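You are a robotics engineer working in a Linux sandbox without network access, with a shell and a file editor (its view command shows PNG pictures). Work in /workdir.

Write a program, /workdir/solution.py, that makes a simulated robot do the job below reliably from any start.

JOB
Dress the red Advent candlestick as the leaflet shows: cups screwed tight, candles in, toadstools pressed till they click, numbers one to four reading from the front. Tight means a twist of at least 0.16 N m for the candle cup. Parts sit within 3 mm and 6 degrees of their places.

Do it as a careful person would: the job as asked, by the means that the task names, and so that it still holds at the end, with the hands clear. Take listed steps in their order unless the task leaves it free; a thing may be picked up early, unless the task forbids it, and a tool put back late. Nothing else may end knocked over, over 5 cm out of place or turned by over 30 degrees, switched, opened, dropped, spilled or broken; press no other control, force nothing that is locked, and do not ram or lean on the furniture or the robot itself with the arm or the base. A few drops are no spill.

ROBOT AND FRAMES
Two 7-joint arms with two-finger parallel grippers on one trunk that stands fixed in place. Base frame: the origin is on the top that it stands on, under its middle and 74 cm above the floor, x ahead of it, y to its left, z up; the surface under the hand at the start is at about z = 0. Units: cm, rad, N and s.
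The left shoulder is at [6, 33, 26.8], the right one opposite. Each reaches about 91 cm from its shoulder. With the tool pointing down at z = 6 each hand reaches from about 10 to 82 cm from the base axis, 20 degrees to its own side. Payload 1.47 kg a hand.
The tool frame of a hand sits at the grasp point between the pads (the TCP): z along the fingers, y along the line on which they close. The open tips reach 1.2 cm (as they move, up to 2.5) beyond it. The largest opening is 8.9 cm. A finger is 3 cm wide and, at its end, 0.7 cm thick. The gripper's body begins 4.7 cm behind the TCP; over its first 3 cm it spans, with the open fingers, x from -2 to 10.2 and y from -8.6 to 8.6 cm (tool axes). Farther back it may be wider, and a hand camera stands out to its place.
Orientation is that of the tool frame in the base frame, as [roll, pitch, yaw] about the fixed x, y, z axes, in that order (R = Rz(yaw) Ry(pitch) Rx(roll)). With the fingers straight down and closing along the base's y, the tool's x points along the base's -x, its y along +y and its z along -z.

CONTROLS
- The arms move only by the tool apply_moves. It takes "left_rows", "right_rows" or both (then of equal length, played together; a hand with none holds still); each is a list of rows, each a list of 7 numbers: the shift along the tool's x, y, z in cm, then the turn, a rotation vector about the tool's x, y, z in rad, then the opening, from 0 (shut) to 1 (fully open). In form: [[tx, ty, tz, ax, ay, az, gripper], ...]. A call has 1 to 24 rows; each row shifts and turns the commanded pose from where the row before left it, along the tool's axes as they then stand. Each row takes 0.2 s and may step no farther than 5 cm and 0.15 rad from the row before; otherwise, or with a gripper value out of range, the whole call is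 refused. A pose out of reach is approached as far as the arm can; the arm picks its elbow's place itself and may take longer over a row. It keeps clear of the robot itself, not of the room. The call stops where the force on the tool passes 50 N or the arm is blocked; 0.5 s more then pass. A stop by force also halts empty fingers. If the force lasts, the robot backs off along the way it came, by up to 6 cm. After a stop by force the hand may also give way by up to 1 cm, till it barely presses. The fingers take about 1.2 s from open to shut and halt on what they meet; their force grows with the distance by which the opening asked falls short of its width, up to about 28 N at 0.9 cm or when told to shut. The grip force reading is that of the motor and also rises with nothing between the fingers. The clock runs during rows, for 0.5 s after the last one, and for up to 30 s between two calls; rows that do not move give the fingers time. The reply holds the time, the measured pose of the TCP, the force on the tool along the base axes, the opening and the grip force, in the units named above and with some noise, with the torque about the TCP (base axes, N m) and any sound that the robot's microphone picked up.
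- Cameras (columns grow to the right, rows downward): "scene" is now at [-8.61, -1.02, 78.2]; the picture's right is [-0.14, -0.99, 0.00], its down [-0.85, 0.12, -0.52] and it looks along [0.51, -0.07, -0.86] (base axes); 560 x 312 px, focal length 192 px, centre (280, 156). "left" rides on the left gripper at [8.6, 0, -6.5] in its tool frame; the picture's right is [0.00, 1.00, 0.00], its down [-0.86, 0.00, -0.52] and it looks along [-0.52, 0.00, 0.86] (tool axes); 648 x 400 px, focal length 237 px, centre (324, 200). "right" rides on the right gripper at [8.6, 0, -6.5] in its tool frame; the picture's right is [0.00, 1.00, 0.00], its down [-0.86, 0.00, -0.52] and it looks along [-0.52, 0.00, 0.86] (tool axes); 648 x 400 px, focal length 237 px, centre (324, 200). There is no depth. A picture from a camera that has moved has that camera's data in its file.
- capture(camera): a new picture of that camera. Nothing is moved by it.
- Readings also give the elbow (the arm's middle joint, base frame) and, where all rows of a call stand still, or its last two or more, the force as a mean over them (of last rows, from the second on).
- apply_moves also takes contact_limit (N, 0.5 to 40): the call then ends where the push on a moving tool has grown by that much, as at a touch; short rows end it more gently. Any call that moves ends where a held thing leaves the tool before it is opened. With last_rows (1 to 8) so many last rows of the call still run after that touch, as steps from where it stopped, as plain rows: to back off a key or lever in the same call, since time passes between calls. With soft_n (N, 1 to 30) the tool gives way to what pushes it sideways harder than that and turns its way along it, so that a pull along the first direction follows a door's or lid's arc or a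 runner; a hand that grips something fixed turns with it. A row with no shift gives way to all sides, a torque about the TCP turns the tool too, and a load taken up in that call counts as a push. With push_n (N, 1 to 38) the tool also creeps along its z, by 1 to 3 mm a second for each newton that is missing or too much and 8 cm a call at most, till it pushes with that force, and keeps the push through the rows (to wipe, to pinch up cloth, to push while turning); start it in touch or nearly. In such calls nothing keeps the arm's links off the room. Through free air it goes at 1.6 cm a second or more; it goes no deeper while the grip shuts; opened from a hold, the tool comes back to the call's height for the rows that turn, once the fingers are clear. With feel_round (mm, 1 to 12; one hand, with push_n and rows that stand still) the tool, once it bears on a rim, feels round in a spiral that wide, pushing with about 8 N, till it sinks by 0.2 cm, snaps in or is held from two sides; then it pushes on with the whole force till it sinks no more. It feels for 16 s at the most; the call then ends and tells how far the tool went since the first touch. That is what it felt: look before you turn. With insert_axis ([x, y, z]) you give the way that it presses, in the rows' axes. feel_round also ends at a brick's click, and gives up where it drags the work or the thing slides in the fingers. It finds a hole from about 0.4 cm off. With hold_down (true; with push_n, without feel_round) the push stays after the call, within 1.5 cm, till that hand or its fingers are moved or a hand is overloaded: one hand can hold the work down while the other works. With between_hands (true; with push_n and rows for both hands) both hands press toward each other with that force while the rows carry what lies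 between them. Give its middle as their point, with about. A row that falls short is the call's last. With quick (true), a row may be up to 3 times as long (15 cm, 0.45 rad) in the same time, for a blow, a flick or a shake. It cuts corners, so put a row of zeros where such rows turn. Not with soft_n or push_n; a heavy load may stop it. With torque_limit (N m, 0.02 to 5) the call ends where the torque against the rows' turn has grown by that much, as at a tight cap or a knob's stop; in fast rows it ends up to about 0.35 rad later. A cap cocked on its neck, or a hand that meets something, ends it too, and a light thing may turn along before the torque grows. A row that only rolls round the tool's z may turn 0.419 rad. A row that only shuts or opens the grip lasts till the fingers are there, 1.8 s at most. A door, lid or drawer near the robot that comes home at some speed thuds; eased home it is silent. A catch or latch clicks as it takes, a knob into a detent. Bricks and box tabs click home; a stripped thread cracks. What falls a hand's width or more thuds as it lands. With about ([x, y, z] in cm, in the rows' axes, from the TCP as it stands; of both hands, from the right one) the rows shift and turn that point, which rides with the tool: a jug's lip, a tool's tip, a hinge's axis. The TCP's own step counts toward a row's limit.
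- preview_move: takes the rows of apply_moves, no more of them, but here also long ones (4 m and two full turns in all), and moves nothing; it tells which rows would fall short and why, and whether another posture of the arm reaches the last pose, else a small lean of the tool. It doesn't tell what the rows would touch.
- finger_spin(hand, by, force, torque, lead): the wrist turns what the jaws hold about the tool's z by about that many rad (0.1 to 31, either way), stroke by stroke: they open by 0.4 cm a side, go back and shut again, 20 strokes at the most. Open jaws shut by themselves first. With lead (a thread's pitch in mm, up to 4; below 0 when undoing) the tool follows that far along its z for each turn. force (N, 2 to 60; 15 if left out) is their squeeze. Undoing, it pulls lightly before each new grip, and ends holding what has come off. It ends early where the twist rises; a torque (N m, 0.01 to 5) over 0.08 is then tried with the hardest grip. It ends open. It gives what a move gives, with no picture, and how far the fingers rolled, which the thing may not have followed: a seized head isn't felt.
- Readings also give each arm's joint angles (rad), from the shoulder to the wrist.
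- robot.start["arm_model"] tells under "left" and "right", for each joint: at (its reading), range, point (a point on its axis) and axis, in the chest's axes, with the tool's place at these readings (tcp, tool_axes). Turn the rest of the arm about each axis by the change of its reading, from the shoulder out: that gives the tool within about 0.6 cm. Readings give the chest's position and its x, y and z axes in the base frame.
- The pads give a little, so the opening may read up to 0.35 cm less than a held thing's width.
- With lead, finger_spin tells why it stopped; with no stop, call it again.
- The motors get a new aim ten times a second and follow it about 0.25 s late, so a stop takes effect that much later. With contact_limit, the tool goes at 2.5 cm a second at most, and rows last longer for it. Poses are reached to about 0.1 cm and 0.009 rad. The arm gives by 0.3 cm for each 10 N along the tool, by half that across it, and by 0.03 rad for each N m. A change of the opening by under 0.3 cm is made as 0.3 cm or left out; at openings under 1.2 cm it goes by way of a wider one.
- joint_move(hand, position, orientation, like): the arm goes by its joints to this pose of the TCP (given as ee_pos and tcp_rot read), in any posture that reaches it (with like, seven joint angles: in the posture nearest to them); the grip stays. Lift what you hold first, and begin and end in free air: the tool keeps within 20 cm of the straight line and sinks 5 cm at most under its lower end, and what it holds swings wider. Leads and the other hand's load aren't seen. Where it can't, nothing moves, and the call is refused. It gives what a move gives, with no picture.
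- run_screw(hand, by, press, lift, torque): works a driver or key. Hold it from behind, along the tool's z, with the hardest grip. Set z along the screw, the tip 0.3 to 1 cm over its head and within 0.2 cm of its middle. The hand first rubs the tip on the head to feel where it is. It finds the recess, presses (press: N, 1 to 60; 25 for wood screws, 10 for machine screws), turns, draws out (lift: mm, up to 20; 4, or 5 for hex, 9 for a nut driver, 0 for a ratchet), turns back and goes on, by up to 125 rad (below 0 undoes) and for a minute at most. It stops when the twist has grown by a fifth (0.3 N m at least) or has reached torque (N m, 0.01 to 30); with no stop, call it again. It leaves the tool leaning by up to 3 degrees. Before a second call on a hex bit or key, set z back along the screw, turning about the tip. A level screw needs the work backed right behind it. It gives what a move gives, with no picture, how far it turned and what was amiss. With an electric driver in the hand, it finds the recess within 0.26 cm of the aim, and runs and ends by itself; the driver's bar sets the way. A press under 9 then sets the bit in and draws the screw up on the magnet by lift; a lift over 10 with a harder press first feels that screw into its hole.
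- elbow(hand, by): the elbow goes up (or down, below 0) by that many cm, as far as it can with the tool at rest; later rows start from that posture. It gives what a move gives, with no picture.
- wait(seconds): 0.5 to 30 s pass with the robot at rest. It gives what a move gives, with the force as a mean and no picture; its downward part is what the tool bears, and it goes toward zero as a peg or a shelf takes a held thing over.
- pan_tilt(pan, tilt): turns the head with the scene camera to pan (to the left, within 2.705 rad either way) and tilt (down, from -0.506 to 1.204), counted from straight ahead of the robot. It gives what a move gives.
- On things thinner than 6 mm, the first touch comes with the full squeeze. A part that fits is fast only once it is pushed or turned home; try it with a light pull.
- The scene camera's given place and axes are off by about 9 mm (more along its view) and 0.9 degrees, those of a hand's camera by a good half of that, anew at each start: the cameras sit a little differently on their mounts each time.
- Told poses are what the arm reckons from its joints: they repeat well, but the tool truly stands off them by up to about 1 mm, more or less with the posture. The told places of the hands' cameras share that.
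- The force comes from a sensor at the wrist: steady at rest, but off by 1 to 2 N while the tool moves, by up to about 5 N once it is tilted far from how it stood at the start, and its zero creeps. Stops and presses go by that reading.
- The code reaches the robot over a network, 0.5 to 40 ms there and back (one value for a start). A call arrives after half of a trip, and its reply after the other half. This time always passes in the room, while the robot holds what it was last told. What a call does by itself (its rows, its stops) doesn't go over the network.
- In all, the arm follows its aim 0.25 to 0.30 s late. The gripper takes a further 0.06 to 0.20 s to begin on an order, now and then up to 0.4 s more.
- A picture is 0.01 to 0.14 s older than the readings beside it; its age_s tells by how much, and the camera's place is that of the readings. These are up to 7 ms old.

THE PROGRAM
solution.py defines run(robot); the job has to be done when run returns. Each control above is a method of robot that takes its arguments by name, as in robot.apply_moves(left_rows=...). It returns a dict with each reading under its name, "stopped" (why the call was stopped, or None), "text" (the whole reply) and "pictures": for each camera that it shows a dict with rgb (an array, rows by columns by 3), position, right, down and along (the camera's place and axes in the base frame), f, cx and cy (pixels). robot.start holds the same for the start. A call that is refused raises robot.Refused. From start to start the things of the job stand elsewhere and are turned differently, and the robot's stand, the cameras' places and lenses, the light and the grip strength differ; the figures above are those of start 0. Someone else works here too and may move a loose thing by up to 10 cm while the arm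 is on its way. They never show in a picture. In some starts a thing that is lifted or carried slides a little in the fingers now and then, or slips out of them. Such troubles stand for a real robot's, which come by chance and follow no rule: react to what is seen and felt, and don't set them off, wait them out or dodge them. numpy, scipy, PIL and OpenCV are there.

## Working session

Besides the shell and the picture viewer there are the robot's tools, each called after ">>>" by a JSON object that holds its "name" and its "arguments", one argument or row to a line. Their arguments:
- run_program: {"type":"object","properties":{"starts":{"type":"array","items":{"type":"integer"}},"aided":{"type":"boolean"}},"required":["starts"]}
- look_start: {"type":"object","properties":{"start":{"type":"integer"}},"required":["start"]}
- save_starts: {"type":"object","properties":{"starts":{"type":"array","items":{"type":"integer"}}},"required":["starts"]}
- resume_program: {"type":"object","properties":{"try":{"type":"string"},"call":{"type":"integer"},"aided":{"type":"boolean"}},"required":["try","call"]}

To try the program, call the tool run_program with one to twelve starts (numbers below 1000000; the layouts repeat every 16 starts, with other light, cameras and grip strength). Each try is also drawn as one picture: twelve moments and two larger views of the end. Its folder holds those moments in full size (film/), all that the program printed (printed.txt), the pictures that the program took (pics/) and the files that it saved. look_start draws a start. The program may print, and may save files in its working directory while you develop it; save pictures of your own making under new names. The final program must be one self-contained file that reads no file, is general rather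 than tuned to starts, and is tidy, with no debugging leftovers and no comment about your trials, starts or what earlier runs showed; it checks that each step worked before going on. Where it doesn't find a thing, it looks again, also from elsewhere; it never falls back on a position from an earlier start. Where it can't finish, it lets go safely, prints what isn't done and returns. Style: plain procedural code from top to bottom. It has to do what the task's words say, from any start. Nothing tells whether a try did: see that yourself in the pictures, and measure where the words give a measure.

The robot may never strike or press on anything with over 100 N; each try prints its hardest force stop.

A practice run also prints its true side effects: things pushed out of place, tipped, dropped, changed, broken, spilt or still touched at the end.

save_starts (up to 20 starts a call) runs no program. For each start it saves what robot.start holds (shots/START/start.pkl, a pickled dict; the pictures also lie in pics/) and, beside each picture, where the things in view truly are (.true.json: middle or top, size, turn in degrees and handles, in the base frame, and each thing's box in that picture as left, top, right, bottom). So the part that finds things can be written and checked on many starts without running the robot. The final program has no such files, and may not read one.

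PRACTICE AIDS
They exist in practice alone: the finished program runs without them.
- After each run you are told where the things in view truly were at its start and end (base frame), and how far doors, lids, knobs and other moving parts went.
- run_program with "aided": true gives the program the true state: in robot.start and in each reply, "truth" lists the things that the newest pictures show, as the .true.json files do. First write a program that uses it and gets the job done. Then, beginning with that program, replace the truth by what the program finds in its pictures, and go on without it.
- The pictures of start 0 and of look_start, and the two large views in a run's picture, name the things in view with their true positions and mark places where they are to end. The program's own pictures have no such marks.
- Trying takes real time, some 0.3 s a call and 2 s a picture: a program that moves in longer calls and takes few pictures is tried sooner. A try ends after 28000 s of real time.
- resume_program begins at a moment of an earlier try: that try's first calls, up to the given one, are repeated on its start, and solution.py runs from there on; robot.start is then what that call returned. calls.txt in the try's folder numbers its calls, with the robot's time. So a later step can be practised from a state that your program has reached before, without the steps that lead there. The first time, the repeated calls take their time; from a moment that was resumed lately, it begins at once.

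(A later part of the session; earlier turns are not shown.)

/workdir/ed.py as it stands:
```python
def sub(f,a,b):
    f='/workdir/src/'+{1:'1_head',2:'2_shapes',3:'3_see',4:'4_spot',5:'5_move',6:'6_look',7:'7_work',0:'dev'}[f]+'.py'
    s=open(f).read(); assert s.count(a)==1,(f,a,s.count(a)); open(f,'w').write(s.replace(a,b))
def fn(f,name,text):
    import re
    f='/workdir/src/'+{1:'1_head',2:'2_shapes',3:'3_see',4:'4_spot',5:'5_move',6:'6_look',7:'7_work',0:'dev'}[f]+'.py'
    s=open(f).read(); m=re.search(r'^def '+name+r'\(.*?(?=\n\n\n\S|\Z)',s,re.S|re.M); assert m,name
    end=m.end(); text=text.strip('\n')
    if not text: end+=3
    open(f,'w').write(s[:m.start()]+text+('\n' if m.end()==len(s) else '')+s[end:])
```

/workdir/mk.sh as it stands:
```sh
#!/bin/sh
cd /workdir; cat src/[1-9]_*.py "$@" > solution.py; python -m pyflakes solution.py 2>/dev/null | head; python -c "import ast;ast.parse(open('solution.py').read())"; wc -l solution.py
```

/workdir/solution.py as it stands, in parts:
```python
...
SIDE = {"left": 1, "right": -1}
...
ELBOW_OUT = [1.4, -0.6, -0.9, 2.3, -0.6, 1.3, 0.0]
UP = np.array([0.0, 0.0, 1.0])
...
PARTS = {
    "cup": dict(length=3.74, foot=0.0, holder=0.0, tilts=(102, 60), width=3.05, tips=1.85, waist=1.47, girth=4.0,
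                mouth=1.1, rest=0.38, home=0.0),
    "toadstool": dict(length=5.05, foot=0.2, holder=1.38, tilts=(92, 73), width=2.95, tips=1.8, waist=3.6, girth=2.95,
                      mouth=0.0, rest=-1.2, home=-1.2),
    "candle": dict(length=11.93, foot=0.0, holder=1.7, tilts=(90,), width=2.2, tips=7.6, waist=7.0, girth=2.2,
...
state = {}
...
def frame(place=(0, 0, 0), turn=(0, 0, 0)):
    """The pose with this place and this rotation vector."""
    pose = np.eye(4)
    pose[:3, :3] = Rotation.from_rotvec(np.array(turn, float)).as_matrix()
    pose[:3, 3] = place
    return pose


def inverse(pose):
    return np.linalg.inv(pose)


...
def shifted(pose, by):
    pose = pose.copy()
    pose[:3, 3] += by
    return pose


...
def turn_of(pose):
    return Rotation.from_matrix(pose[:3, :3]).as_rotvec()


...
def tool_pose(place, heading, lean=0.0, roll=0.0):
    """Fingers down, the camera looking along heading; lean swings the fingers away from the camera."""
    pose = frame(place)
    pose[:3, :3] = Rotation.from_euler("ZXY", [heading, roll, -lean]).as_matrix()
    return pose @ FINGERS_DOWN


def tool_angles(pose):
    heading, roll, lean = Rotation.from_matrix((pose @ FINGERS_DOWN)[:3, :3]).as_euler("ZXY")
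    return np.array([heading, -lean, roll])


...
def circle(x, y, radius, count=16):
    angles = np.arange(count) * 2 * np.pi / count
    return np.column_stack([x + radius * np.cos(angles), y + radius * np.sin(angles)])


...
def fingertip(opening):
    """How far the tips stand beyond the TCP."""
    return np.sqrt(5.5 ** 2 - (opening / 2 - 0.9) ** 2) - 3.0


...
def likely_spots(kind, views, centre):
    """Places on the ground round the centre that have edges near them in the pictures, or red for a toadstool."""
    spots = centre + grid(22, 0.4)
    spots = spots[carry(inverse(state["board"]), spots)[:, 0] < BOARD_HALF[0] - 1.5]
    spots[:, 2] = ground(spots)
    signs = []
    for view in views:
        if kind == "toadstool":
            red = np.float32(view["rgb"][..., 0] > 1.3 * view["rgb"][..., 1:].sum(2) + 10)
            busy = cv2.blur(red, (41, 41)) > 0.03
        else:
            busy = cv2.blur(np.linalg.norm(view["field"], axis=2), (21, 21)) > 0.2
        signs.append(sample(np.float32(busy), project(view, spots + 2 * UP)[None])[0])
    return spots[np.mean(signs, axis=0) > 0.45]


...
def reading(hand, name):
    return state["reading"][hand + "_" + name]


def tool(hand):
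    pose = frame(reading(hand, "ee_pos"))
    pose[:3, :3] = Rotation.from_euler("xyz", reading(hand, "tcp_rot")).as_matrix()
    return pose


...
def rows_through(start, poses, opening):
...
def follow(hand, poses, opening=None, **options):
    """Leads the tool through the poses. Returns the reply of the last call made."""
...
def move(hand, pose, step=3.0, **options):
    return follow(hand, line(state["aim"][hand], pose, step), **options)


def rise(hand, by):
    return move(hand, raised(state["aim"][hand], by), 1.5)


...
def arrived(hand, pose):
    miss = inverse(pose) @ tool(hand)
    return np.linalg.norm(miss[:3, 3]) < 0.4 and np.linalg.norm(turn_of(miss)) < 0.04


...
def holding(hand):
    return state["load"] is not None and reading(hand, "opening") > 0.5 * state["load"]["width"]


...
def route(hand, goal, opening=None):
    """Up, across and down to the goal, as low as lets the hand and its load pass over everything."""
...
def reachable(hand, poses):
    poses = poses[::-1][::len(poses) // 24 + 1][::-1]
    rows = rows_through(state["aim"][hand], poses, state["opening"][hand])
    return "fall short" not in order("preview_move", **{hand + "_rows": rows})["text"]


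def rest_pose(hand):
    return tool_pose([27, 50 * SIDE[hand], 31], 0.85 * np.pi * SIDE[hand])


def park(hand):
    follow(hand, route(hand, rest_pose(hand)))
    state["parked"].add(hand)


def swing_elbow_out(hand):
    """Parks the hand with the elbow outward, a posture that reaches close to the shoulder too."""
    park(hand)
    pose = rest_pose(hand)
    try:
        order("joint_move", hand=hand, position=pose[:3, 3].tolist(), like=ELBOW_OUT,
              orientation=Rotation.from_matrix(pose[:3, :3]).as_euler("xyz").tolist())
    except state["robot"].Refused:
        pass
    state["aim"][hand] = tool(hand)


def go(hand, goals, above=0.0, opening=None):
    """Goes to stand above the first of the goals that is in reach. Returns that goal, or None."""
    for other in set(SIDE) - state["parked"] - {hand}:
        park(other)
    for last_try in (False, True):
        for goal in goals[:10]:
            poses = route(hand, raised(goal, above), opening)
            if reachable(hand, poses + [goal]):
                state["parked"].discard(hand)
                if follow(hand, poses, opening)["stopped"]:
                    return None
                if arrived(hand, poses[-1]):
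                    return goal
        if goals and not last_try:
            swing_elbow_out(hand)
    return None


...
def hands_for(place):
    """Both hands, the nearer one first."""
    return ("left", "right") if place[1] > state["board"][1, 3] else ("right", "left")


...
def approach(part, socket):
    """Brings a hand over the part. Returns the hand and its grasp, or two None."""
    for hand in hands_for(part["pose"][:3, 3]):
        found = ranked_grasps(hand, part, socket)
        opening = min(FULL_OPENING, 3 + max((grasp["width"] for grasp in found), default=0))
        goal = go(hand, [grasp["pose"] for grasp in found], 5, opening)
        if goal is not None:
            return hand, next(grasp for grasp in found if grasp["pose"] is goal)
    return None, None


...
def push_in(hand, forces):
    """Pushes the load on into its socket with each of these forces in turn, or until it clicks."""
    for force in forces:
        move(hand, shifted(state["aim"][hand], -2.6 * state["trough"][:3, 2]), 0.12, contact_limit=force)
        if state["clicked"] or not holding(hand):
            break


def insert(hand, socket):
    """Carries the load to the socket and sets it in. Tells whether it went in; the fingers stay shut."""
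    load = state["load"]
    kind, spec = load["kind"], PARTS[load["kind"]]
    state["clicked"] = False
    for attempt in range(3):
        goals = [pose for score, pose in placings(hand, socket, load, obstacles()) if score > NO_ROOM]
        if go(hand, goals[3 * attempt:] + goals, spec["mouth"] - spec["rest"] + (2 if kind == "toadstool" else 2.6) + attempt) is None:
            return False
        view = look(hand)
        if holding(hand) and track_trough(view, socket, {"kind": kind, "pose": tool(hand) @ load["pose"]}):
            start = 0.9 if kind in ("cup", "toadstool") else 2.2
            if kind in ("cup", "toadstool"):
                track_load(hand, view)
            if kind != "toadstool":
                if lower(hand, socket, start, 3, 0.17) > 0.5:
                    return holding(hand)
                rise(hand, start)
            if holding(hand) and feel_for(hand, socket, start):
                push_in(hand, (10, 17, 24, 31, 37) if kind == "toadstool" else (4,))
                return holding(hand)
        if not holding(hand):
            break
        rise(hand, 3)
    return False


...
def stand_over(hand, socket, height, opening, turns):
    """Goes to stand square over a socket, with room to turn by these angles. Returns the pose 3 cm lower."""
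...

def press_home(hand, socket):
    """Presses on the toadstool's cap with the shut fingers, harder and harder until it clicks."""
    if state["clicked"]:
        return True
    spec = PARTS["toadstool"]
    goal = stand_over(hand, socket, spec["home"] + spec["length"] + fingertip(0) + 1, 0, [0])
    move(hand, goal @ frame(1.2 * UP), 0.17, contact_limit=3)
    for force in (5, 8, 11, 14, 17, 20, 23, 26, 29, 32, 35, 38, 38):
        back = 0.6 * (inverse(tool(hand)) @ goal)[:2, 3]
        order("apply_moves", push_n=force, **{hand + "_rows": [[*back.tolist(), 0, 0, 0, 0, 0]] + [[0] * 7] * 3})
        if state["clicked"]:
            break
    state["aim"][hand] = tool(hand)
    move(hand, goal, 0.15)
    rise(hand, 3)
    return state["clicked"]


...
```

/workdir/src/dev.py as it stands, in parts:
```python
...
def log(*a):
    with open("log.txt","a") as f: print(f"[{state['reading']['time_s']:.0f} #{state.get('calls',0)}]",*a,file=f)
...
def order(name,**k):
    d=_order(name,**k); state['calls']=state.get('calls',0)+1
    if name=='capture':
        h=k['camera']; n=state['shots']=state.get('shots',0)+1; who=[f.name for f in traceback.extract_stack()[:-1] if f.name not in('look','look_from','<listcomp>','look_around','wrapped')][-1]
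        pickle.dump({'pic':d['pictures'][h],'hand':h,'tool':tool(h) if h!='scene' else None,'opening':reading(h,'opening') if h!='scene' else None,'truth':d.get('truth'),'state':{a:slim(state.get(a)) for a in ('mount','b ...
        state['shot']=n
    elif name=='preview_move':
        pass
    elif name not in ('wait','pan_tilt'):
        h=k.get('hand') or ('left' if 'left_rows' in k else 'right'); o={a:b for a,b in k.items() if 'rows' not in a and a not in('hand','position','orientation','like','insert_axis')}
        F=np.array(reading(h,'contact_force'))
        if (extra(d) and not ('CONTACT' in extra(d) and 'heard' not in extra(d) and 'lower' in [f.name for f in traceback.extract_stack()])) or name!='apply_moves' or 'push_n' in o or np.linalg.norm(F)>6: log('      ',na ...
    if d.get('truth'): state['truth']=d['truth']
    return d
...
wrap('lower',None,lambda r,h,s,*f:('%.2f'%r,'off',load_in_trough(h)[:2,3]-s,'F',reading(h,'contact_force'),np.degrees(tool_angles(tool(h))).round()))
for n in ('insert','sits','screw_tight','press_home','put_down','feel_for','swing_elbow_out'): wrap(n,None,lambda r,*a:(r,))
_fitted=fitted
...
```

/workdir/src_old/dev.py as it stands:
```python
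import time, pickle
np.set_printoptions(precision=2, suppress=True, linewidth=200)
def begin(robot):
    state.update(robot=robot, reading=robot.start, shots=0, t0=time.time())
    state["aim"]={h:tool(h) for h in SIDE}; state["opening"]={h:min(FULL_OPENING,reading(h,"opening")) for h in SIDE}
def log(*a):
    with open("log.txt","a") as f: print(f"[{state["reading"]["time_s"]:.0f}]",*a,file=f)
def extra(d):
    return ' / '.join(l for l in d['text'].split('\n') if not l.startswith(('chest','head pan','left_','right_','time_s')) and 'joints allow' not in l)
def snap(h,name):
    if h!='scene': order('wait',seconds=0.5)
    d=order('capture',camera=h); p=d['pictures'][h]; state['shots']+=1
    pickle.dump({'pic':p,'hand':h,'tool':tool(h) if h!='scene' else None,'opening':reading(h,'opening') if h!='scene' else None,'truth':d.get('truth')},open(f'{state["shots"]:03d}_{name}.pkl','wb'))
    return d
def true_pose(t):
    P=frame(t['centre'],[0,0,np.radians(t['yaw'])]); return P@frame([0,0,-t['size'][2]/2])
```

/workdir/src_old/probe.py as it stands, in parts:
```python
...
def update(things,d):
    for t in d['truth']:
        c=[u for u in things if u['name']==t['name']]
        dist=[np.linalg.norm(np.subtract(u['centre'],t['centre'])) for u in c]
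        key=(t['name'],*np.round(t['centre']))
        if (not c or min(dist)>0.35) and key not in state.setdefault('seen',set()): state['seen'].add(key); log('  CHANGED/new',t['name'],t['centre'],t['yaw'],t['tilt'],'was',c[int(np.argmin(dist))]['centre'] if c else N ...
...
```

```bash
cd /workdir && sed -n 84,119p runs/016_start47/log.txt | cut -c1-260; sed -n 146,170p runs/016_start47/log.txt | cut -c1-260; grep -n "left_rows" runs/016_start47/calls.txt | tail -5 | cut -c1-300; head -5 runs/016_start47/calls.txt | cut -c1-300
```

```text
[751 #265]    screw_tight -> True
[751 #265] fit_part ===== toadstool (-8.4, -1.2)
[753 #266]        apply_ l {} [15.56 26.06 19.08] F [-0.5 -0.5 -0.1] op 5.04 q7 -0.648 left hand out of reach, approached as far as the arm can: row 6 (row 6: the arm would meet the robot's body; short by 0.5 cm and 0.017 rad)
[755 #268]    approach -> right (15, True, 0.99, 2.95) [ 40.82 -19.32   1.3 ]
[756 #270]      fitted pick shot 35 toadstool m=0.71 [ 40.88 -19.29   1.31] tilt=0.1 T: toadstool d=[-0.18 -0.01 -0.23] tilt=0 yaw=-89.0 moved [0.06 0.03 0.01] 
[756 #270]      fitted pick shot 35 toadstool m=0.60 [ 40.84 -19.3    1.28] tilt=0.1 T: toadstool d=[-0.14  0.01 -0.2 ] tilt=0 yaw=-89.0 moved [ 0.02  0.01 -0.01] 
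[771 #280]    pick -> True right op 2.89 angles [-135.   -0.    0.] [-0.04 -0.    4.29]
[776 #284]    track_trough -> True shot 36 [18.2  -6.02  4.08] [104.17  -0.45  -6.28]
[776 #284]    track_load -> [-0.04  0.03  4.23] toadstool m=0.56 [18.26 -6.12  5.97] tilt=5.9 T: toadstool d=[-0.   -0.04 -0.28] tilt=5 yaw=-31.0
[780 #287]    lower -> -0.02 off [0.   0.01] F [-0.2, -0.2, 0.4] [-76.   1.   7.]
[785 #290]    lower -> 0.43 off [-0.02 -0.01] F [0.8, -0.1, -1.3] [-76.   0.   6.]
[785 #290]    feel_for -> True
[788 #291]        apply_ r {'contact_limit': 10} [17.82 -6.05  7.12] F [-0.2 -0.8  0.6] op 2.89 q7 0.133 heard: snap / stopped in row 10 (right hand): CONTACT
[788 #291]    insert -> True
[792 #295]    track_trough -> True shot 37 [18.18 -6.04  4.1 ] [104.17  -0.41  -6.43]
[792 #295]      fitted stands_in shot 37 toadstool m=0.80 [18.3  -5.98  2.94] tilt=6.4 T: toadstool d=[-0.02 -0.06 -0.24] tilt=6 yaw=-31.0 moved [-0.01  0.04  0.03] [-8.36 -1.2  -1.17]
[792 #295]    sits -> True
[792 #295]    press_home -> True
[792 #295] fit_part ===== toadstool (0.0, -1.2)
[795 #297]    approach -> right (16, True, 0.97, 2.95) [ 40.9  -26.35   1.15]
[796 #299]      fitted pick shot 38 toadstool m=0.64 [ 40.92 -26.34   1.26] tilt=0.1 T: toadstool d=[-0.01  0.05 -0.18] tilt=0 yaw=-89.0 moved [0.01 0.01 0.11] 
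[796 #299]      fitted pick shot 38 toadstool m=0.60 [ 40.93 -26.36   1.24] tilt=0.1 T: toadstool d=[-0.03  0.06 -0.16] tilt=0 yaw=-89.0 moved [ 0.03 -0.01  0.09] 
[811 #308]    pick -> True right op 2.96 angles [-120.    0.    0.] [ 0.01 -0.    4.32]
[816 #312]    track_trough -> True shot 39 [16.1   2.11  4.03] [104.2   -0.36  -6.32]
[816 #312]    track_load -> [0.02 0.01 4.42] toadstool m=0.58 [16.36  2.19  6.1 ] tilt=6.3 T: toadstool d=[ 0.01  0.07 -0.11] tilt=6 yaw=-45.0
[823 #317]    lower -> 0.21 off [ 0. -0.] F [-0.7, -0.8, 0.6] [-76.   1.   7.]
[827 #320]    lower -> -0.02 off [0.   0.03] F [-0.1, -0.8, 0.2] [-76.   1.   7.]
[831 #324]    lower -> -0.07 off [ 0.02 -0.01] F [-0.1, -0.7, 0.1] [-76.   1.   7.]
[835 #327]    lower -> 0.24 off [0.04 0.02] F [-0.8, -0.9, 0.3] [-76.   1.   7.]
[835 #327]    feel_for -> True
[838 #328]        apply_ r {'contact_limit': 10} [15.7   2.03  7.52] F [-2.2  1.1 -0.1] op 2.96 q7 0.003 stopped in row 10 (right hand): CONTACT
[840 #329]        apply_ r {'contact_limit': 17} [15.75  2.32  7.34] F [-0.7 -0.7  1.5] op 2.96 q7 -0.012 stopped in row 9 (right hand): CONTACT
[844 #330]        apply_ r {'contact_limit': 24} [16.1   2.78  6.4 ] F [-0.7 -1.7  1.9] op 2.93 q7 -0.084 stopped in row 15 (right hand): CONTACT
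[845 #331]        apply_ r {'contact_limit': 31} [16.09  2.84  6.37] F [-1.1 -1.3  1.6] op 2.93 q7 -0.101 stopped in row 6 (right hand): CONTACT
[847 #332]        apply_ r {'contact_limit': 37} [16.11  2.87  6.36] F [-1.1 -1.8  1.7] op 2.93 q7 -0.115 stopped in row 6 (right hand): CONTACT
[847 #332]    insert -> True
[915 #379]    lower -> 0.23 off [0.01 0.03] F [-0.3, -0.1, 0.7] [-75.   1.   7.]
[919 #382]    lower -> 0.13 off [ 0.06 -0.03] F [-0.5, 0.1, 0.7] [-76.   1.   7.]
[922 #385]    lower -> -0.10 off [ 0.   -0.09] F [0.5, -0.9, 0.7] [-75.   1.   7.]
[926 #388]    lower -> -0.07 off [ 0.01 -0.02] F [-0.1, -0.7, 1.0] [-75.   1.   7.]
[932 #394]    lower -> -0.13 off [-0.   -0.01] F [-0.2, -0.2, 0.6] [-75.   1.   7.]
[939 #400]    lower -> -0.05 off [ 0.03 -0.08] F [0.2, -0.2, 0.7] [-75.   1.   7.]
[942 #403]    lower -> -0.11 off [ 0.03 -0.03] F [-0.2, -1.0, 0.5] [-76.   1.   7.]
[947 #406]    lower -> 0.21 off [0.06 0.  ] F [-0.8, 0.9, 1.2] [-75.   0.   7.]
[947 #406]    feel_for -> True
[950 #407]        apply_ r {'contact_limit': 10} [13.82 10.27  6.87] F [-0.6  2.1  1.5] op 2.96 q7 -0.501 heard: snap / stopped in row 12 (right hand): CONTACT
[950 #407]    insert -> True
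[954 #411]    track_trough -> True shot 43 [14.04 10.27  3.98] [104.25  -0.32  -6.34]
[954 #411]      fitted stands_in shot 43 toadstool m=0.73 [14.1  10.18  2.75] tilt=6.3 T: toadstool d=[ 0.07 -0.02 -0.16] tilt=7 yaw=15.0 moved [-0.06 -0.12 -0.03] [ 8.3  -1.11 -1.22]
[954 #411]    sits -> True
[954 #411]    press_home -> True
[954 #411] fit_part ===== number one (-12.6, -3.0)
[962 #414]    approach -> right (1, True, 0.84, 0.6) [ 32.52 -30.98   1.38]
[963 #416]      fitted pick shot 44 number one m=0.58 [ 32.47 -31.07   1.4 ] tilt=0.3 T:r one sign d=[ 0.04  0.05 -0.24] tilt=0 yaw=-89.0 moved [-0.05 -0.08  0.02] 
[963 #416]      fitted pick shot 44 number one m=0.45 [ 32.47 -31.     1.34] tilt=0.4 T:r one sign d=[ 0.04 -0.01 -0.19] tilt=0 yaw=-89.0 moved [-0.04 -0.02 -0.04] 
[978 #426]    pick -> True right op 0.61 angles [90.  0. -0.] [0.05 0.   4.9 ]
[988 #431]    track_trough -> True shot 45 [20.95 -9.64  4.3 ] [104.13  -0.42  -6.21]
[995 #436]    lower -> 0.03 off [-0.02 -0.01] F [-0.7, -1.1, 0.0] [-76.   1.   6.]
[1004 #440]    lower -> -0.04 off [-0.02  0.01] F [-0.8, -0.9, 0.7] [-76.   1.   6.]
[1010 #443]    lower -> 1.17 off [0.01 0.04] F [-0.1, -0.5, 0.0] [-75.   1.   6.]
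[1010 #443]    feel_for -> True
1 5.4 s apply_moves
2 7.4 s apply_moves
3 9.3 s joint_move
4 14.5 s apply_moves
5 16.3 s joint_move
```

```bash
cd /workdir && cat src/2_shapes.py | sed -n 1,141p; cat src/x_probe.py
```

```text
# ---------------------------------------------------------------- what the things look like

def circle(x, y, radius, count=16):
    angles = np.arange(count) * 2 * np.pi / count
    return np.column_stack([x + radius * np.cos(angles), y + radius * np.sin(angles)])


def rectangle(x, y, half_x, half_y):
    return np.array([x, y]) + np.array([[-1, -1], [1, -1], [1, 1], [-1, 1]]) * [half_x, half_y]


def along_sides(polygon, step):
    """Evenly spread points on a closed polygon, with the direction of its side at each."""
    points, directions = [], []
    for a, b in zip(polygon, np.roll(polygon, -1, axis=0)):
        count = max(1, round(np.linalg.norm(b - a) / step))
        points += [a + (b - a) * (k + 0.5) / count for k in range(count)]
        directions += [unit(b - a)] * count
    return np.array(points), np.array(directions)


def corners(polygon):
    sides = unit(np.roll(polygon, -1, axis=0) - polygon)
    return polygon[(sides * np.roll(sides, 1, axis=0)).sum(1) < 0.85]


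def on_stencil(points):
    return np.asarray(points) * 40 + [120, 20]


def stencil(polygon):
    return cv2.fillPoly(np.zeros((540, 240), np.uint8), [np.int32(np.round(on_stencil(polygon)))], 1)


def solid_shape(section, **pieces):
    """Joins the pieces of a shape. Its bulk is a thinned cloud of all its points, to keep clear of."""
    shape = {name: np.concatenate(points) for name, points in pieces.items()}
    bulk = np.concatenate(pieces["edges"] + pieces.get("skin", []))
    bulk = bulk[np.unique(np.round(bulk / 0.7), axis=0, return_index=True)[1]]
    return {**shape, "section": cv2.erode(section, np.ones((3, 3))), "bulk": bulk}


def turned_shape(profile):
    """A round part, from its radii and heights counted anticlockwise."""
    profile = np.array(profile, float)
    edges, tangents, skin, normals = [], [], [], []
    for radius, height in corners(profile):
        if radius > 0.2:
            ring = circle(0, 0, 1, int(radius * 21))
            edges.append(np.insert(radius * ring, 2, height, axis=1))
            tangents.append(np.insert(ring[:, ::-1] * [-1, 1], 2, 0, axis=1))
    ring = circle(0, 0, 1, 48)
    for (radius, height), (outward, upward) in zip(*along_sides(profile, 0.22)):
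        if radius > 0.2 and upward > 0.05:
            skin.append(np.insert(radius * ring, 2, height, axis=1))
            normals.append(np.insert(upward * ring, 2, -outward, axis=1))
    return solid_shape(stencil(profile), edges=edges, tangents=tangents, skin=skin, normals=normals)


def slab_shape(section, half):
    """A thing cut from a slab that is twice half thick, from its section in x and z."""
    edges, tangents = [], []
    for border in cv2.findContours(section, cv2.RETR_LIST, cv2.CHAIN_APPROX_NONE)[0]:
        polygon = (cv2.approxPolyDP(border, 1.5, True)[:, 0] - on_stencil([0, 0])) / 40
        points, directions = along_sides(polygon, 0.35)
        for face in (-half, half):
            edges.append(np.insert(points, 1, face, axis=1))
            tangents.append(np.insert(directions, 1, 0, axis=1))
        for across in np.arange(0.13 - half, half, 0.34):
            edges.append(np.insert(corners(polygon), 1, across, axis=1))
            tangents.append(np.tile([0, 1, 0], (len(corners(polygon)), 1)))
    return {**solid_shape(section, edges=edges, tangents=tangents), "half": half}


def sign_shape(stroke):
    """A sign, from the middle line of its numeral."""
    section = stencil(rectangle(0, 0.6, 0.8, 0.6)) | stencil(rectangle(0, 1.55, 1.5, 0.35))
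    return slab_shape(cv2.polylines(section, [np.int32(np.round(on_stencil(stroke)))], False, 1, 26), 0.3)


def flat_shape(borders):
    points, directions = (np.concatenate(a) for a in zip(*[along_sides(b, 0.5) for b in borders]))
    return {"edges": np.insert(points, 2, 0, axis=1), "tangents": np.insert(directions, 2, 0, axis=1)}


MOSS = [rectangle(0, 0, 16.3, 4.3), *(circle(x, y, 1.2)[::-1] for x, y in STUDS),
        *(circle(x, y, 0.8, 14)[::-1] for x, y in HOLES), *(rectangle(x, y, 1.6, 0.62)[::-1] for x, y in SLOTS)]
DOME = [(1.5 * np.cos(a), 3.75 + 1.3 * np.sin(a)) for a in np.linspace(0, np.pi / 2, 10)]
SHAPES = {
    "board": flat_shape([rectangle(0, 0, *BOARD_HALF)]),
    "trough": {**flat_shape(MOSS), "bulk": np.r_[lattice(np.linspace(-17, 17, 25), np.linspace(-5, 5, 8), [0]),
                                                 np.insert(STUDS, 2, 1.1, axis=1)]},
    "cup": turned_shape([(0, 0), (1.2, 0), (1.2, 1.4), (2.0, 1.4), (2.0, 1.54), (1.53, 1.54), (1.53, 3.74), (1.23, 3.74),
                         (1.15, 1.58), (0, 1.58)]),
    "candle": turned_shape([(0, 0), (1.1, 0), (1.1, 10.75), (0.37, 11.93), (0, 11.93)]),
    "toadstool": turned_shape([(0, 0), (0.29, 0), (0.29, 1.2), (0.78, 1.2), (0.55, 3.3), (1.48, 3.3), *DOME]),
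    "ring": turned_shape([(0.35, 0), (1.1, 0), (1.1, 1.38), (0.35, 1.38)]),
    "collar": turned_shape([(1.2, 0), (1.8, 0), (1.8, 1.7), (1.2, 1.7)]),
    "block": slab_shape(stencil(rectangle(0, 0.6, 2.05, 0.6)), 1.2),
    "number one": sign_shape([(-0.68, 4.85), (0.15, 5.78), (0.15, 2.0)]),
    "number two": sign_shape([(-0.85, 5.1), (-0.56, 5.6), (0.08, 5.77), (0.68, 5.5), (0.95, 4.92), (0.65, 4.1),
                              (-0.8, 2.35), (0.9, 2.35)]),
    "number three": sign_shape([(-0.9, 5.45), (-0.15, 5.8), (0.6, 5.45), (0.82, 4.9), (0.0, 4.05), (0.84, 3.5),
                                (0.87, 2.65), (0.2, 2.3), (-0.9, 2.33)]),
    "number four": sign_shape([(1.2, 3.15), (-1.13, 3.15), (0.5, 5.75), (0.5, 2.0)]),
}
HOLDERS = {"toadstool": "ring", "candle": "collar"}


def bulk(kind, pose):
    return carry(pose, SHAPES[kind]["bulk"])


def surface(kind):
    return np.concatenate([SHAPES[kind][name] for name in ("edges", "skin") if name in SHAPES[kind]])


def middle(kind, pose):
    return carry(pose, SHAPES[kind]["edges"].mean(0))


def fingertip(opening):
    """How far the tips stand beyond the TCP."""
    return np.sqrt(5.5 ** 2 - (opening / 2 - 0.9) ** 2) - 3.0


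def hand_boxes(opening):
    """The hand as boxes in the tool frame, each as its lower and upper corner: four of the body, then the fingers."""
    tip, gap = fingertip(opening), opening / 2
    boxes = [[[-2.2, -5.2, -8], [2.2, 5.2, -4.7]], [[-3.8, -5.2, -15], [3.8, 5.2, -8]],
             [[-5, -5, -27], [5, 5, -15]], [[3.8, -1.7, -10], [10.2, 1.7, -4.7]]]
    for near, far, top, end in ((0, 0.7, -1, 0), (0, 1.3, -4, -1), (0, 2.2, -5.2, -4), (0.5, 4.3, -8, -5.2)):
        for a, b in ((gap + near, gap + far), (-gap - far, -gap - near)):
            boxes.append([[-1.5, a, tip + top], [1.5, b, tip + end]])
    return np.array(boxes)


def box_corners(boxes):
    return boxes[:, lattice([0, 1], [0, 1], [0, 1]).astype(int), [0, 1, 2]]
def run(robot):
    state.update(robot=robot, reading=robot.start, mount={name: np.eye(4) for name in (*SIDE, "scene")}, parked=set(),
                 load=None, loose=[], refuted=[], holders=[], placed=[], board=frame([100, 0, 0]), trough=frame([0, 0, -50]))
    state.update(aim={hand: tool(hand) for hand in SIDE}, opening={hand: FULL_OPENING for hand in SIDE})
    for hand in SIDE: swing_elbow_out(hand)
    hand='right'
    for g in (tool_pose([16.87,14.74,7.67],*np.radians([-27.9,.64,.36])),tool_pose([14.37,14.7,8.01],*np.radians([-78.9,-.11,5.92]))):
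        for height in (12,16,22):
          for via in (None,[30,0,22]):
            o=raised(g,height-g[2,3])
            across=sweep(hand,state['aim'][hand],o)
            if via: across=[shifted(p,[10*np.sin(np.pi*(k+1)/len(across)),0,0]) for k,p in enumerate(across)]
            poses=across+[o,raised(g,3.8),g]
            t=order("preview_move", **{hand + "_rows": rows_through(state["aim"][hand], poses, 1)})["text"]
            log(g[:3,3],height,via,len(poses),t[:420])
```

```bash
cd /workdir && cp -r src src_016 && cat > e1.py <<'EOF'
exec(open('/workdir/ed.py').read())
fn(5,'rest_pose','')
fn(5,'swing_elbow_out','')
fn(5,'park','''
def park(hand):
    """Takes the hand out to its side with the elbow outward, a posture that leaves room and reaches close in too."""
    rest = tool_pose([27, 50 * SIDE[hand], 31], 0.85 * np.pi * SIDE[hand])
    if not reachable(hand, route(hand, rest)):
        x, _, z = state["aim"][hand][:3, 3]
        follow(hand, route(hand, shifted(state["aim"][hand], [max(0, 30 - x), 0, max(0, 30 - z)])))
    follow(hand, route(hand, rest))
    try:
        order("joint_move", hand=hand, position=rest[:3, 3].tolist(), like=ELBOW_OUT,
              orientation=Rotation.from_matrix(rest[:3, :3]).as_euler("xyz").tolist())
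    except state["robot"].Refused:
        pass
    state["aim"][hand] = tool(hand)
    if arrived(hand, rest):
        state["parked"].add(hand)
''')
sub(5,'''        if goals and not last_try:
            swing_elbow_out(hand)
    return None''','''        if last_try or not goals or hand in state["parked"]:
            return None
        park(hand)''')
sub(7,'''            swing_elbow_out(hand)''','''            park(hand)''')
sub(7,'''    for hand in hands_for(part["pose"][:3, 3]):
        found''','''    for hand in sorted(hands_for(part["pose"][:3, 3]), key=lambda hand: state["out of reach"].count((hand, socket))):
        found''')
fn(7,'push_in','''
def press(hand, depth, force):
    """Pushes square to the trough until it clicks or the hand has gone this deep: harder and harder up to the force,
    then with a wiggle. The arm gives under the load, which is steered against."""
    start, up, unloaded = tool(hand), state["trough"][:3, 2], np.array(reading(hand, "contact_force"))
    aim, aside, wiggle = state["aim"][hand], np.zeros(2), list(circle(0, 0, 0.4, 10)) * 2
    for _ in range(50):
        push, sunk = (reading(hand, "contact_force") - unloaded) @ up, (start - tool(hand))[:3, 3] @ up
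        if state["clicked"] or sunk > depth or not wiggle:
            break
        if push > force - 5:
            aside = wiggle.pop()
        miss = inverse(tool(hand)) @ shifted(start, state["trough"][:3, :3] @ [*aside, -sunk])
        onward = shifted(aim @ frame(0.6 * miss[:3, 3], 0.6 * turn_of(miss)), -up * min(0.015 * (force - push), 0.12))
        stopped = order("apply_moves", **{hand + "_rows": rows_through(aim, [onward], state["opening"][hand])})["stopped"]
        aim = tool(hand) if stopped else onward
    state["aim"][hand] = aim
    move(hand, shifted(start, -up * ((start - tool(hand))[:3, 3] @ up)), 0.4)
''')
sub(7,'''        if go(hand, goals[3 * attempt:] + goals, spec["mouth"] - spec["rest"] + (2 if kind == "toadstool" else 2.6) + attempt) is None:
            return False''','''        above = spec["mouth"] - spec["rest"] + (2 if kind == "toadstool" else 2.6) + attempt
        if go(hand, goals[3 * attempt:] + goals[:3 * attempt], above) is None:
            state["out of reach"] += [(hand, socket)] * holding(hand)
            return False''')
sub(7,'''                push_in(hand, (10, 17, 24, 31, 37) if kind == "toadstool" else (4,))
''','''                if kind == "toadstool":
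                    press(hand, 1.35, 36)
                else:
                    move(hand, shifted(state["aim"][hand], -2.6 * state["trough"][:3, 2]), 0.12, contact_limit=4)
''')
fn(7,'press_home','''
def press_home(hand, socket):
    """Unless the toadstool has clicked already, presses on its cap with the shut fingers."""
    if not state["clicked"]:
        spec = PARTS["toadstool"]
        goal = stand_over(hand, socket, spec["home"] + spec["length"] + fingertip(0) + 1, 0, [0])
        move(hand, goal @ frame(1.2 * UP), 0.17, contact_limit=3)
        press(hand, 1.35, 40)
        rise(hand, 4)
    return state["clicked"]
''')
sub(7,'''    state.update(aim={hand''','''    state["out of reach"] = []
    state.update(aim={hand''')
sub(0,'''    elif name=='preview_move':
        pass''','''    elif name=='preview_move':
        if 'fall short' in d['text']: log('      preview',list(k)[0][0],d['text'][:200].replace('\\n',' '))''')
sub(0,"'put_down','feel_for','swing_elbow_out')","'put_down','feel_for','park')")
sub(0,"or 'push_n' in o or","or 'push_n' in o or 'press' in [f.name for f in traceback.extract_stack()] or")
sub(0,"'op',reading(h,'opening'),'q7'","np.degrees(tool_angles(tool(h))).round(1),'op',reading(h,'opening'),'q7'")
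EOF
python e1.py && cat > src/x_only.py <<'EOF'
_fit=fit_part
def fit_part(kind, socket):
    if kind=='toadstool': _fit(kind, socket)
EOF
./mk.sh src/dev.py src/x_only.py; grep -n "def holding" -A2 solution.py
```

```text
1366 solution.py
712:def holding(hand):
713-    return state["load"] is not None and reading(hand, "opening") > 0.5 * state["load"]["width"]
714-
```

>>> {"name": "run_program", "arguments": {
  "starts": [47,36,43,44],
  "aided": true
}}

```text
start 47: the program ran to its end; ended at 250 s after 189 calls; force stops 0; side effects: none; picture: runs/019_start47/film.png
truly, at the start (base frame, cm): candle trough middle [15.3, 1.8, 2.6], turned 105.0 degrees; advent candle middle [39.2, 28.7, 6.9], turned -89.0 degrees; advent candle middle [39.0, 37.2, 6.9], turned -89.0 degrees; advent candle middle [46.7, 28.8, 6.9], turned -89.0 degrees; advent candle middle [46.5, 37.3, 6.9], turned -89.0 degrees; number one sign middle [32.5, -31.0, 4.2], turned -89.0 degrees; number two sign middle [24.8, -22.6, 4.2], turned -89.0 degrees; number three sign middle [25.0, -31.1, 4.2], turned -89.0 degrees; number four sign middle [32.3, -22.5, 4.2], turned -89.0 degrees; candle cup middle [23.7, 28.4, 2.8], turned -89.0 degrees; candle cup middle [31.2, 28.5, 2.8], turned -89.0 degrees; candle cup middle [31.0, 37.0, 2.8], turned -89.0 degrees; wooden toadstool middle [40.7, -19.3, 3.6], turned -89.0 degrees; wooden toadstool middle [40.9, -26.3, 3.6], turned -89.0 degrees; wooden toadstool middle [41.0, -33.3, 3.6], turned -89.0 degrees; black craft board middle [36.8, 3.1, 1.6], turned -89.0 degrees
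truly, at the end (base frame, cm): candle trough middle [15.3, 1.8, 2.6], turned 105.0 degrees; advent candle middle [39.2, 28.7, 6.9], turned -89.0 degrees; advent candle middle [39.0, 37.2, 6.9], turned -89.0 degrees; advent candle middle [46.7, 28.8, 6.9], turned -89.0 degrees; advent candle middle [46.5, 37.3, 6.9], turned -89.0 degrees; number one sign middle [32.5, -31.0, 4.2], turned -89.0 degrees; number two sign middle [24.8, -22.6, 4.2], turned -89.0 degrees; number three sign middle [25.0, -31.1, 4.2], turned -89.0 degrees; number four sign middle [32.3, -22.5, 4.2], turned -89.0 degrees; candle cup middle [23.7, 28.4, 2.8], turned -89.0 degrees; candle cup middle [24.8, 38.8, 2.8], turned -29.0 degrees; candle cup middle [31.2, 28.5, 2.8], turned -89.0 degrees; candle cup middle [31.0, 37.0, 2.8], turned -89.0 degrees; wooden toadstool middle [18.4, -6.0, 5.2], turned -60.0 degrees; wooden toadstool middle [16.3, 2.1, 5.2], turned -74.0 degrees; wooden toadstool middle [14.2, 10.2, 4.9], turned -14.0 degrees
Not done: cup, cup, cup, cup, number one, number two, number three, number four, candle, candle, candle, candle

start 36: the program ran to its end; ended at 508 s after 408 calls; force stops 0; side effects: none; picture: runs/019_start36/film.png
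truly, at the start (base frame, cm): candle trough middle [28.9, -0.3, 2.9], turned -176.0 degrees; advent candle middle [38.7, 27.2, 6.9], turned -90.0 degrees; advent candle middle [38.7, 35.7, 6.9], turned -90.0 degrees; advent candle middle [46.2, 27.2, 6.9], turned -90.0 degrees; advent candle middle [46.2, 35.7, 6.9], turned -90.0 degrees; number one sign middle [30.6, -32.3, 4.2], turned -90.0 degrees; number two sign middle [23.2, -23.7, 4.2], turned -90.0 degrees; number three sign middle [23.1, -32.2, 4.2], turned -90.0 degrees; number four sign middle [30.7, -23.8, 4.2], turned -90.0 degrees; candle cup middle [24.7, 28.9, 2.8], turned 6.0 degrees; candle cup middle [23.2, 35.8, 2.8], turned -90.0 degrees; candle cup middle [30.7, 27.2, 2.8], turned -90.0 degrees; candle cup middle [30.7, 35.7, 2.8], turned -90.0 degrees; wooden toadstool middle [36.3, -20.2, 2.4], turned -99.0 degrees; wooden toadstool middle [39.1, -27.8, 3.6], turned -90.0 degrees; wooden toadstool middle [39.1, -34.8, 3.6], turned -90.0 degrees
truly, at the end (base frame, cm): candle trough middle [28.8, -0.4, 2.9], turned -176.0 degrees; advent candle middle [38.7, 27.2, 6.9], turned -90.0 degrees; advent candle middle [38.7, 35.7, 6.9], turned -90.0 degrees; advent candle middle [46.2, 27.2, 6.9], turned -90.0 degrees; advent candle middle [46.2, 35.7, 6.9], turned -90.0 degrees; number one sign middle [30.6, -32.2, 4.2], turned -90.0 degrees; number two sign middle [23.2, -23.7, 4.2], turned -90.0 degrees; number three sign middle [23.1, -32.2, 4.2], turned -90.0 degrees; number four sign middle [30.7, -23.8, 4.2], turned -90.0 degrees; candle cup middle [24.7, 28.9, 2.8], turned 6.0 degrees; candle cup middle [23.2, 35.8, 2.8], turned -90.0 degrees; candle cup middle [30.7, 27.3, 2.8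], turned -90.0 degrees; candle cup middle [30.7, 35.8, 2.8], turned -90.0 degrees; wooden toadstool middle [20.3, 0.1, 5.3], turned 154.0 degrees; wooden toadstool middle [37.1, 1.4, 5.5], turned -11.0 degrees; wooden toadstool middle [28.7, 0.8, 5.3], turned -26.0 degrees
Not done: cup, cup, cup, cup, number one, number two, number three, number four, candle, candle, candle, candle

start 43: the program ran to its end; ended at 421 s after 342 calls; force stops 0; side effects: none; picture: runs/019_start43/film.png
truly, at the start (base frame, cm): candle trough middle [26.0, -3.9, 2.9], turned 163.0 degrees; advent candle middle [40.0, 28.5, 6.9], turned -90.0 degrees; advent candle middle [40.0, 37.0, 6.9], turned -90.0 degrees; advent candle middle [47.5, 28.5, 6.9], turned -90.0 degrees; advent candle middle [47.5, 37.0, 6.9], turned -90.0 degrees; number one sign middle [32.0, -31.0, 4.2], turned -90.0 degrees; number two sign middle [24.5, -22.5, 4.2], turned -90.0 degrees; number three sign middle [24.5, -31.0, 4.2], turned -90.0 degrees; number four sign middle [32.0, -22.5, 4.2], turned -90.0 degrees; candle cup middle [24.5, 28.5, 2.8], turned -90.0 degrees; candle cup middle [25.7, 35.4, 2.8], turned 148.0 degrees; candle cup middle [33.6, 28.4, 2.8], turned -130.0 degrees; candle cup middle [33.8, 35.9, 2.8], turned 100.0 degrees; wooden toadstool middle [40.5, -19.5, 3.6], turned -90.0 degrees; wooden toadstool middle [38.5, -22.1, 2.4], turned 114.0 degrees; wooden toadstool middle [40.5, -33.5, 3.6], turned -90.0 degrees
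truly, at the end (base frame, cm): candle trough middle [26.0, -3.9, 2.9], turned 163.0 degrees; advent candle middle [40.0, 28.5, 6.9], turned -90.0 degrees; advent candle middle [40.0, 37.0, 6.9], turned -90.0 degrees; advent candle middle [47.5, 28.5, 6.9], turned -90.0 degrees; advent candle middle [47.5, 37.0, 6.9], turned -90.0 degrees; number one sign middle [32.0, -31.0, 4.2], turned -90.0 degrees; number two sign middle [24.5, -22.5, 4.2], turned -90.0 degrees; number three sign middle [24.5, -31.0, 4.2], turned -90.0 degrees; number four sign middle [32.0, -22.5, 4.2], turned -90.0 degrees; candle cup middle [24.5, 28.5, 2.8], turned -90.0 degrees; candle cup middle [25.7, 35.4, 2.8], turned 148.0 degrees; candle cup middle [33.6, 28.4, 2.8], turned -130.0 degrees; candle cup middle [33.8, 35.9, 2.8], turned 100.0 degrees; wooden toadstool middle [34.3, -5.1, 5.4], turned -122.0 degrees; wooden toadstool middle [18.2, -0.4, 5.2], turned 133.0 degrees; wooden toadstool middle [26.3, -2.7, 5.4], turned -76.0 degrees
Not done: cup, cup, cup, cup, number one, number two, number three, number four, candle, candle, candle, candle

start 44: the program ran to its end; ended at 798 s after 623 calls; force stops 0; side effects: none; picture: runs/019_start44/film.png
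truly, at the start (base frame, cm): candle trough middle [23.3, 9.6, 3.1], turned -112.0 degrees; advent candle middle [38.9, 34.8, 6.9], turned -89.0 degrees; advent candle middle [38.7, 43.3, 6.9], turned -89.0 degrees; advent candle middle [46.4, 34.9, 6.9], turned -89.0 degrees; advent candle middle [46.2, 43.4, 6.9], turned -89.0 degrees; number one sign middle [32.2, -24.9, 4.2], turned -89.0 degrees; number two sign middle [24.5, -16.5, 4.2], turned -89.0 degrees; number three sign middle [24.7, -25.0, 4.2], turned -89.0 degrees; number four sign middle [32.0, -16.4, 4.2], turned -89.0 degrees; candle cup middle [23.4, 34.5, 2.8], turned -89.0 degrees; candle cup middle [23.2, 42.0, 2.8], turned -35.0 degrees; candle cup middle [30.9, 34.6, 2.8], turned -89.0 degrees; candle cup middle [30.7, 43.1, 2.8], turned -89.0 degrees; wooden toadstool middle [40.4, -13.2, 3.6], turned -89.0 degrees; wooden toadstool middle [40.6, -20.2, 3.6], turned -89.0 degrees; wooden toadstool middle [43.0, -28.1, 2.4], turned -111.0 degrees
truly, at the end (base frame, cm): candle trough middle [23.4, 9.6, 3.1], turned -112.0 degrees; advent candle middle [38.9, 34.8, 6.9], turned -89.0 degrees; advent candle middle [38.7, 43.3, 6.9], turned -89.0 degrees; advent candle middle [46.4, 34.9, 6.9], turned -89.0 degrees; advent candle middle [46.2, 43.4, 6.9], turned -89.0 degrees; number one sign middle [32.2, -24.9, 4.2], turned -89.0 degrees; number two sign middle [24.5, -16.5, 4.2], turned -89.0 degrees; number three sign middle [24.7, -25.0, 4.2], turned -89.0 degrees; number four sign middle [32.0, -16.4, 4.2], turned -89.0 degrees; candle cup middle [23.4, 34.4, 2.8], turned -89.0 degrees; candle cup middle [23.2, 42.0, 2.8], turned -35.0 degrees; candle cup middle [30.9, 34.6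, 2.8], turned -89.0 degrees; candle cup middle [30.7, 43.1, 2.8], turned -89.0 degrees; wooden toadstool middle [25.4, 17.9, 5.5], turned -36.0 degrees; wooden toadstool middle [22.3, 10.1, 5.4], turned -66.0 degrees; wooden toadstool middle [19.2, 2.3, 5.5], turned -67.0 degrees
Not done: cup, cup, cup, cup, number one, number two, number three, number four, candle, candle, candle, candle
```

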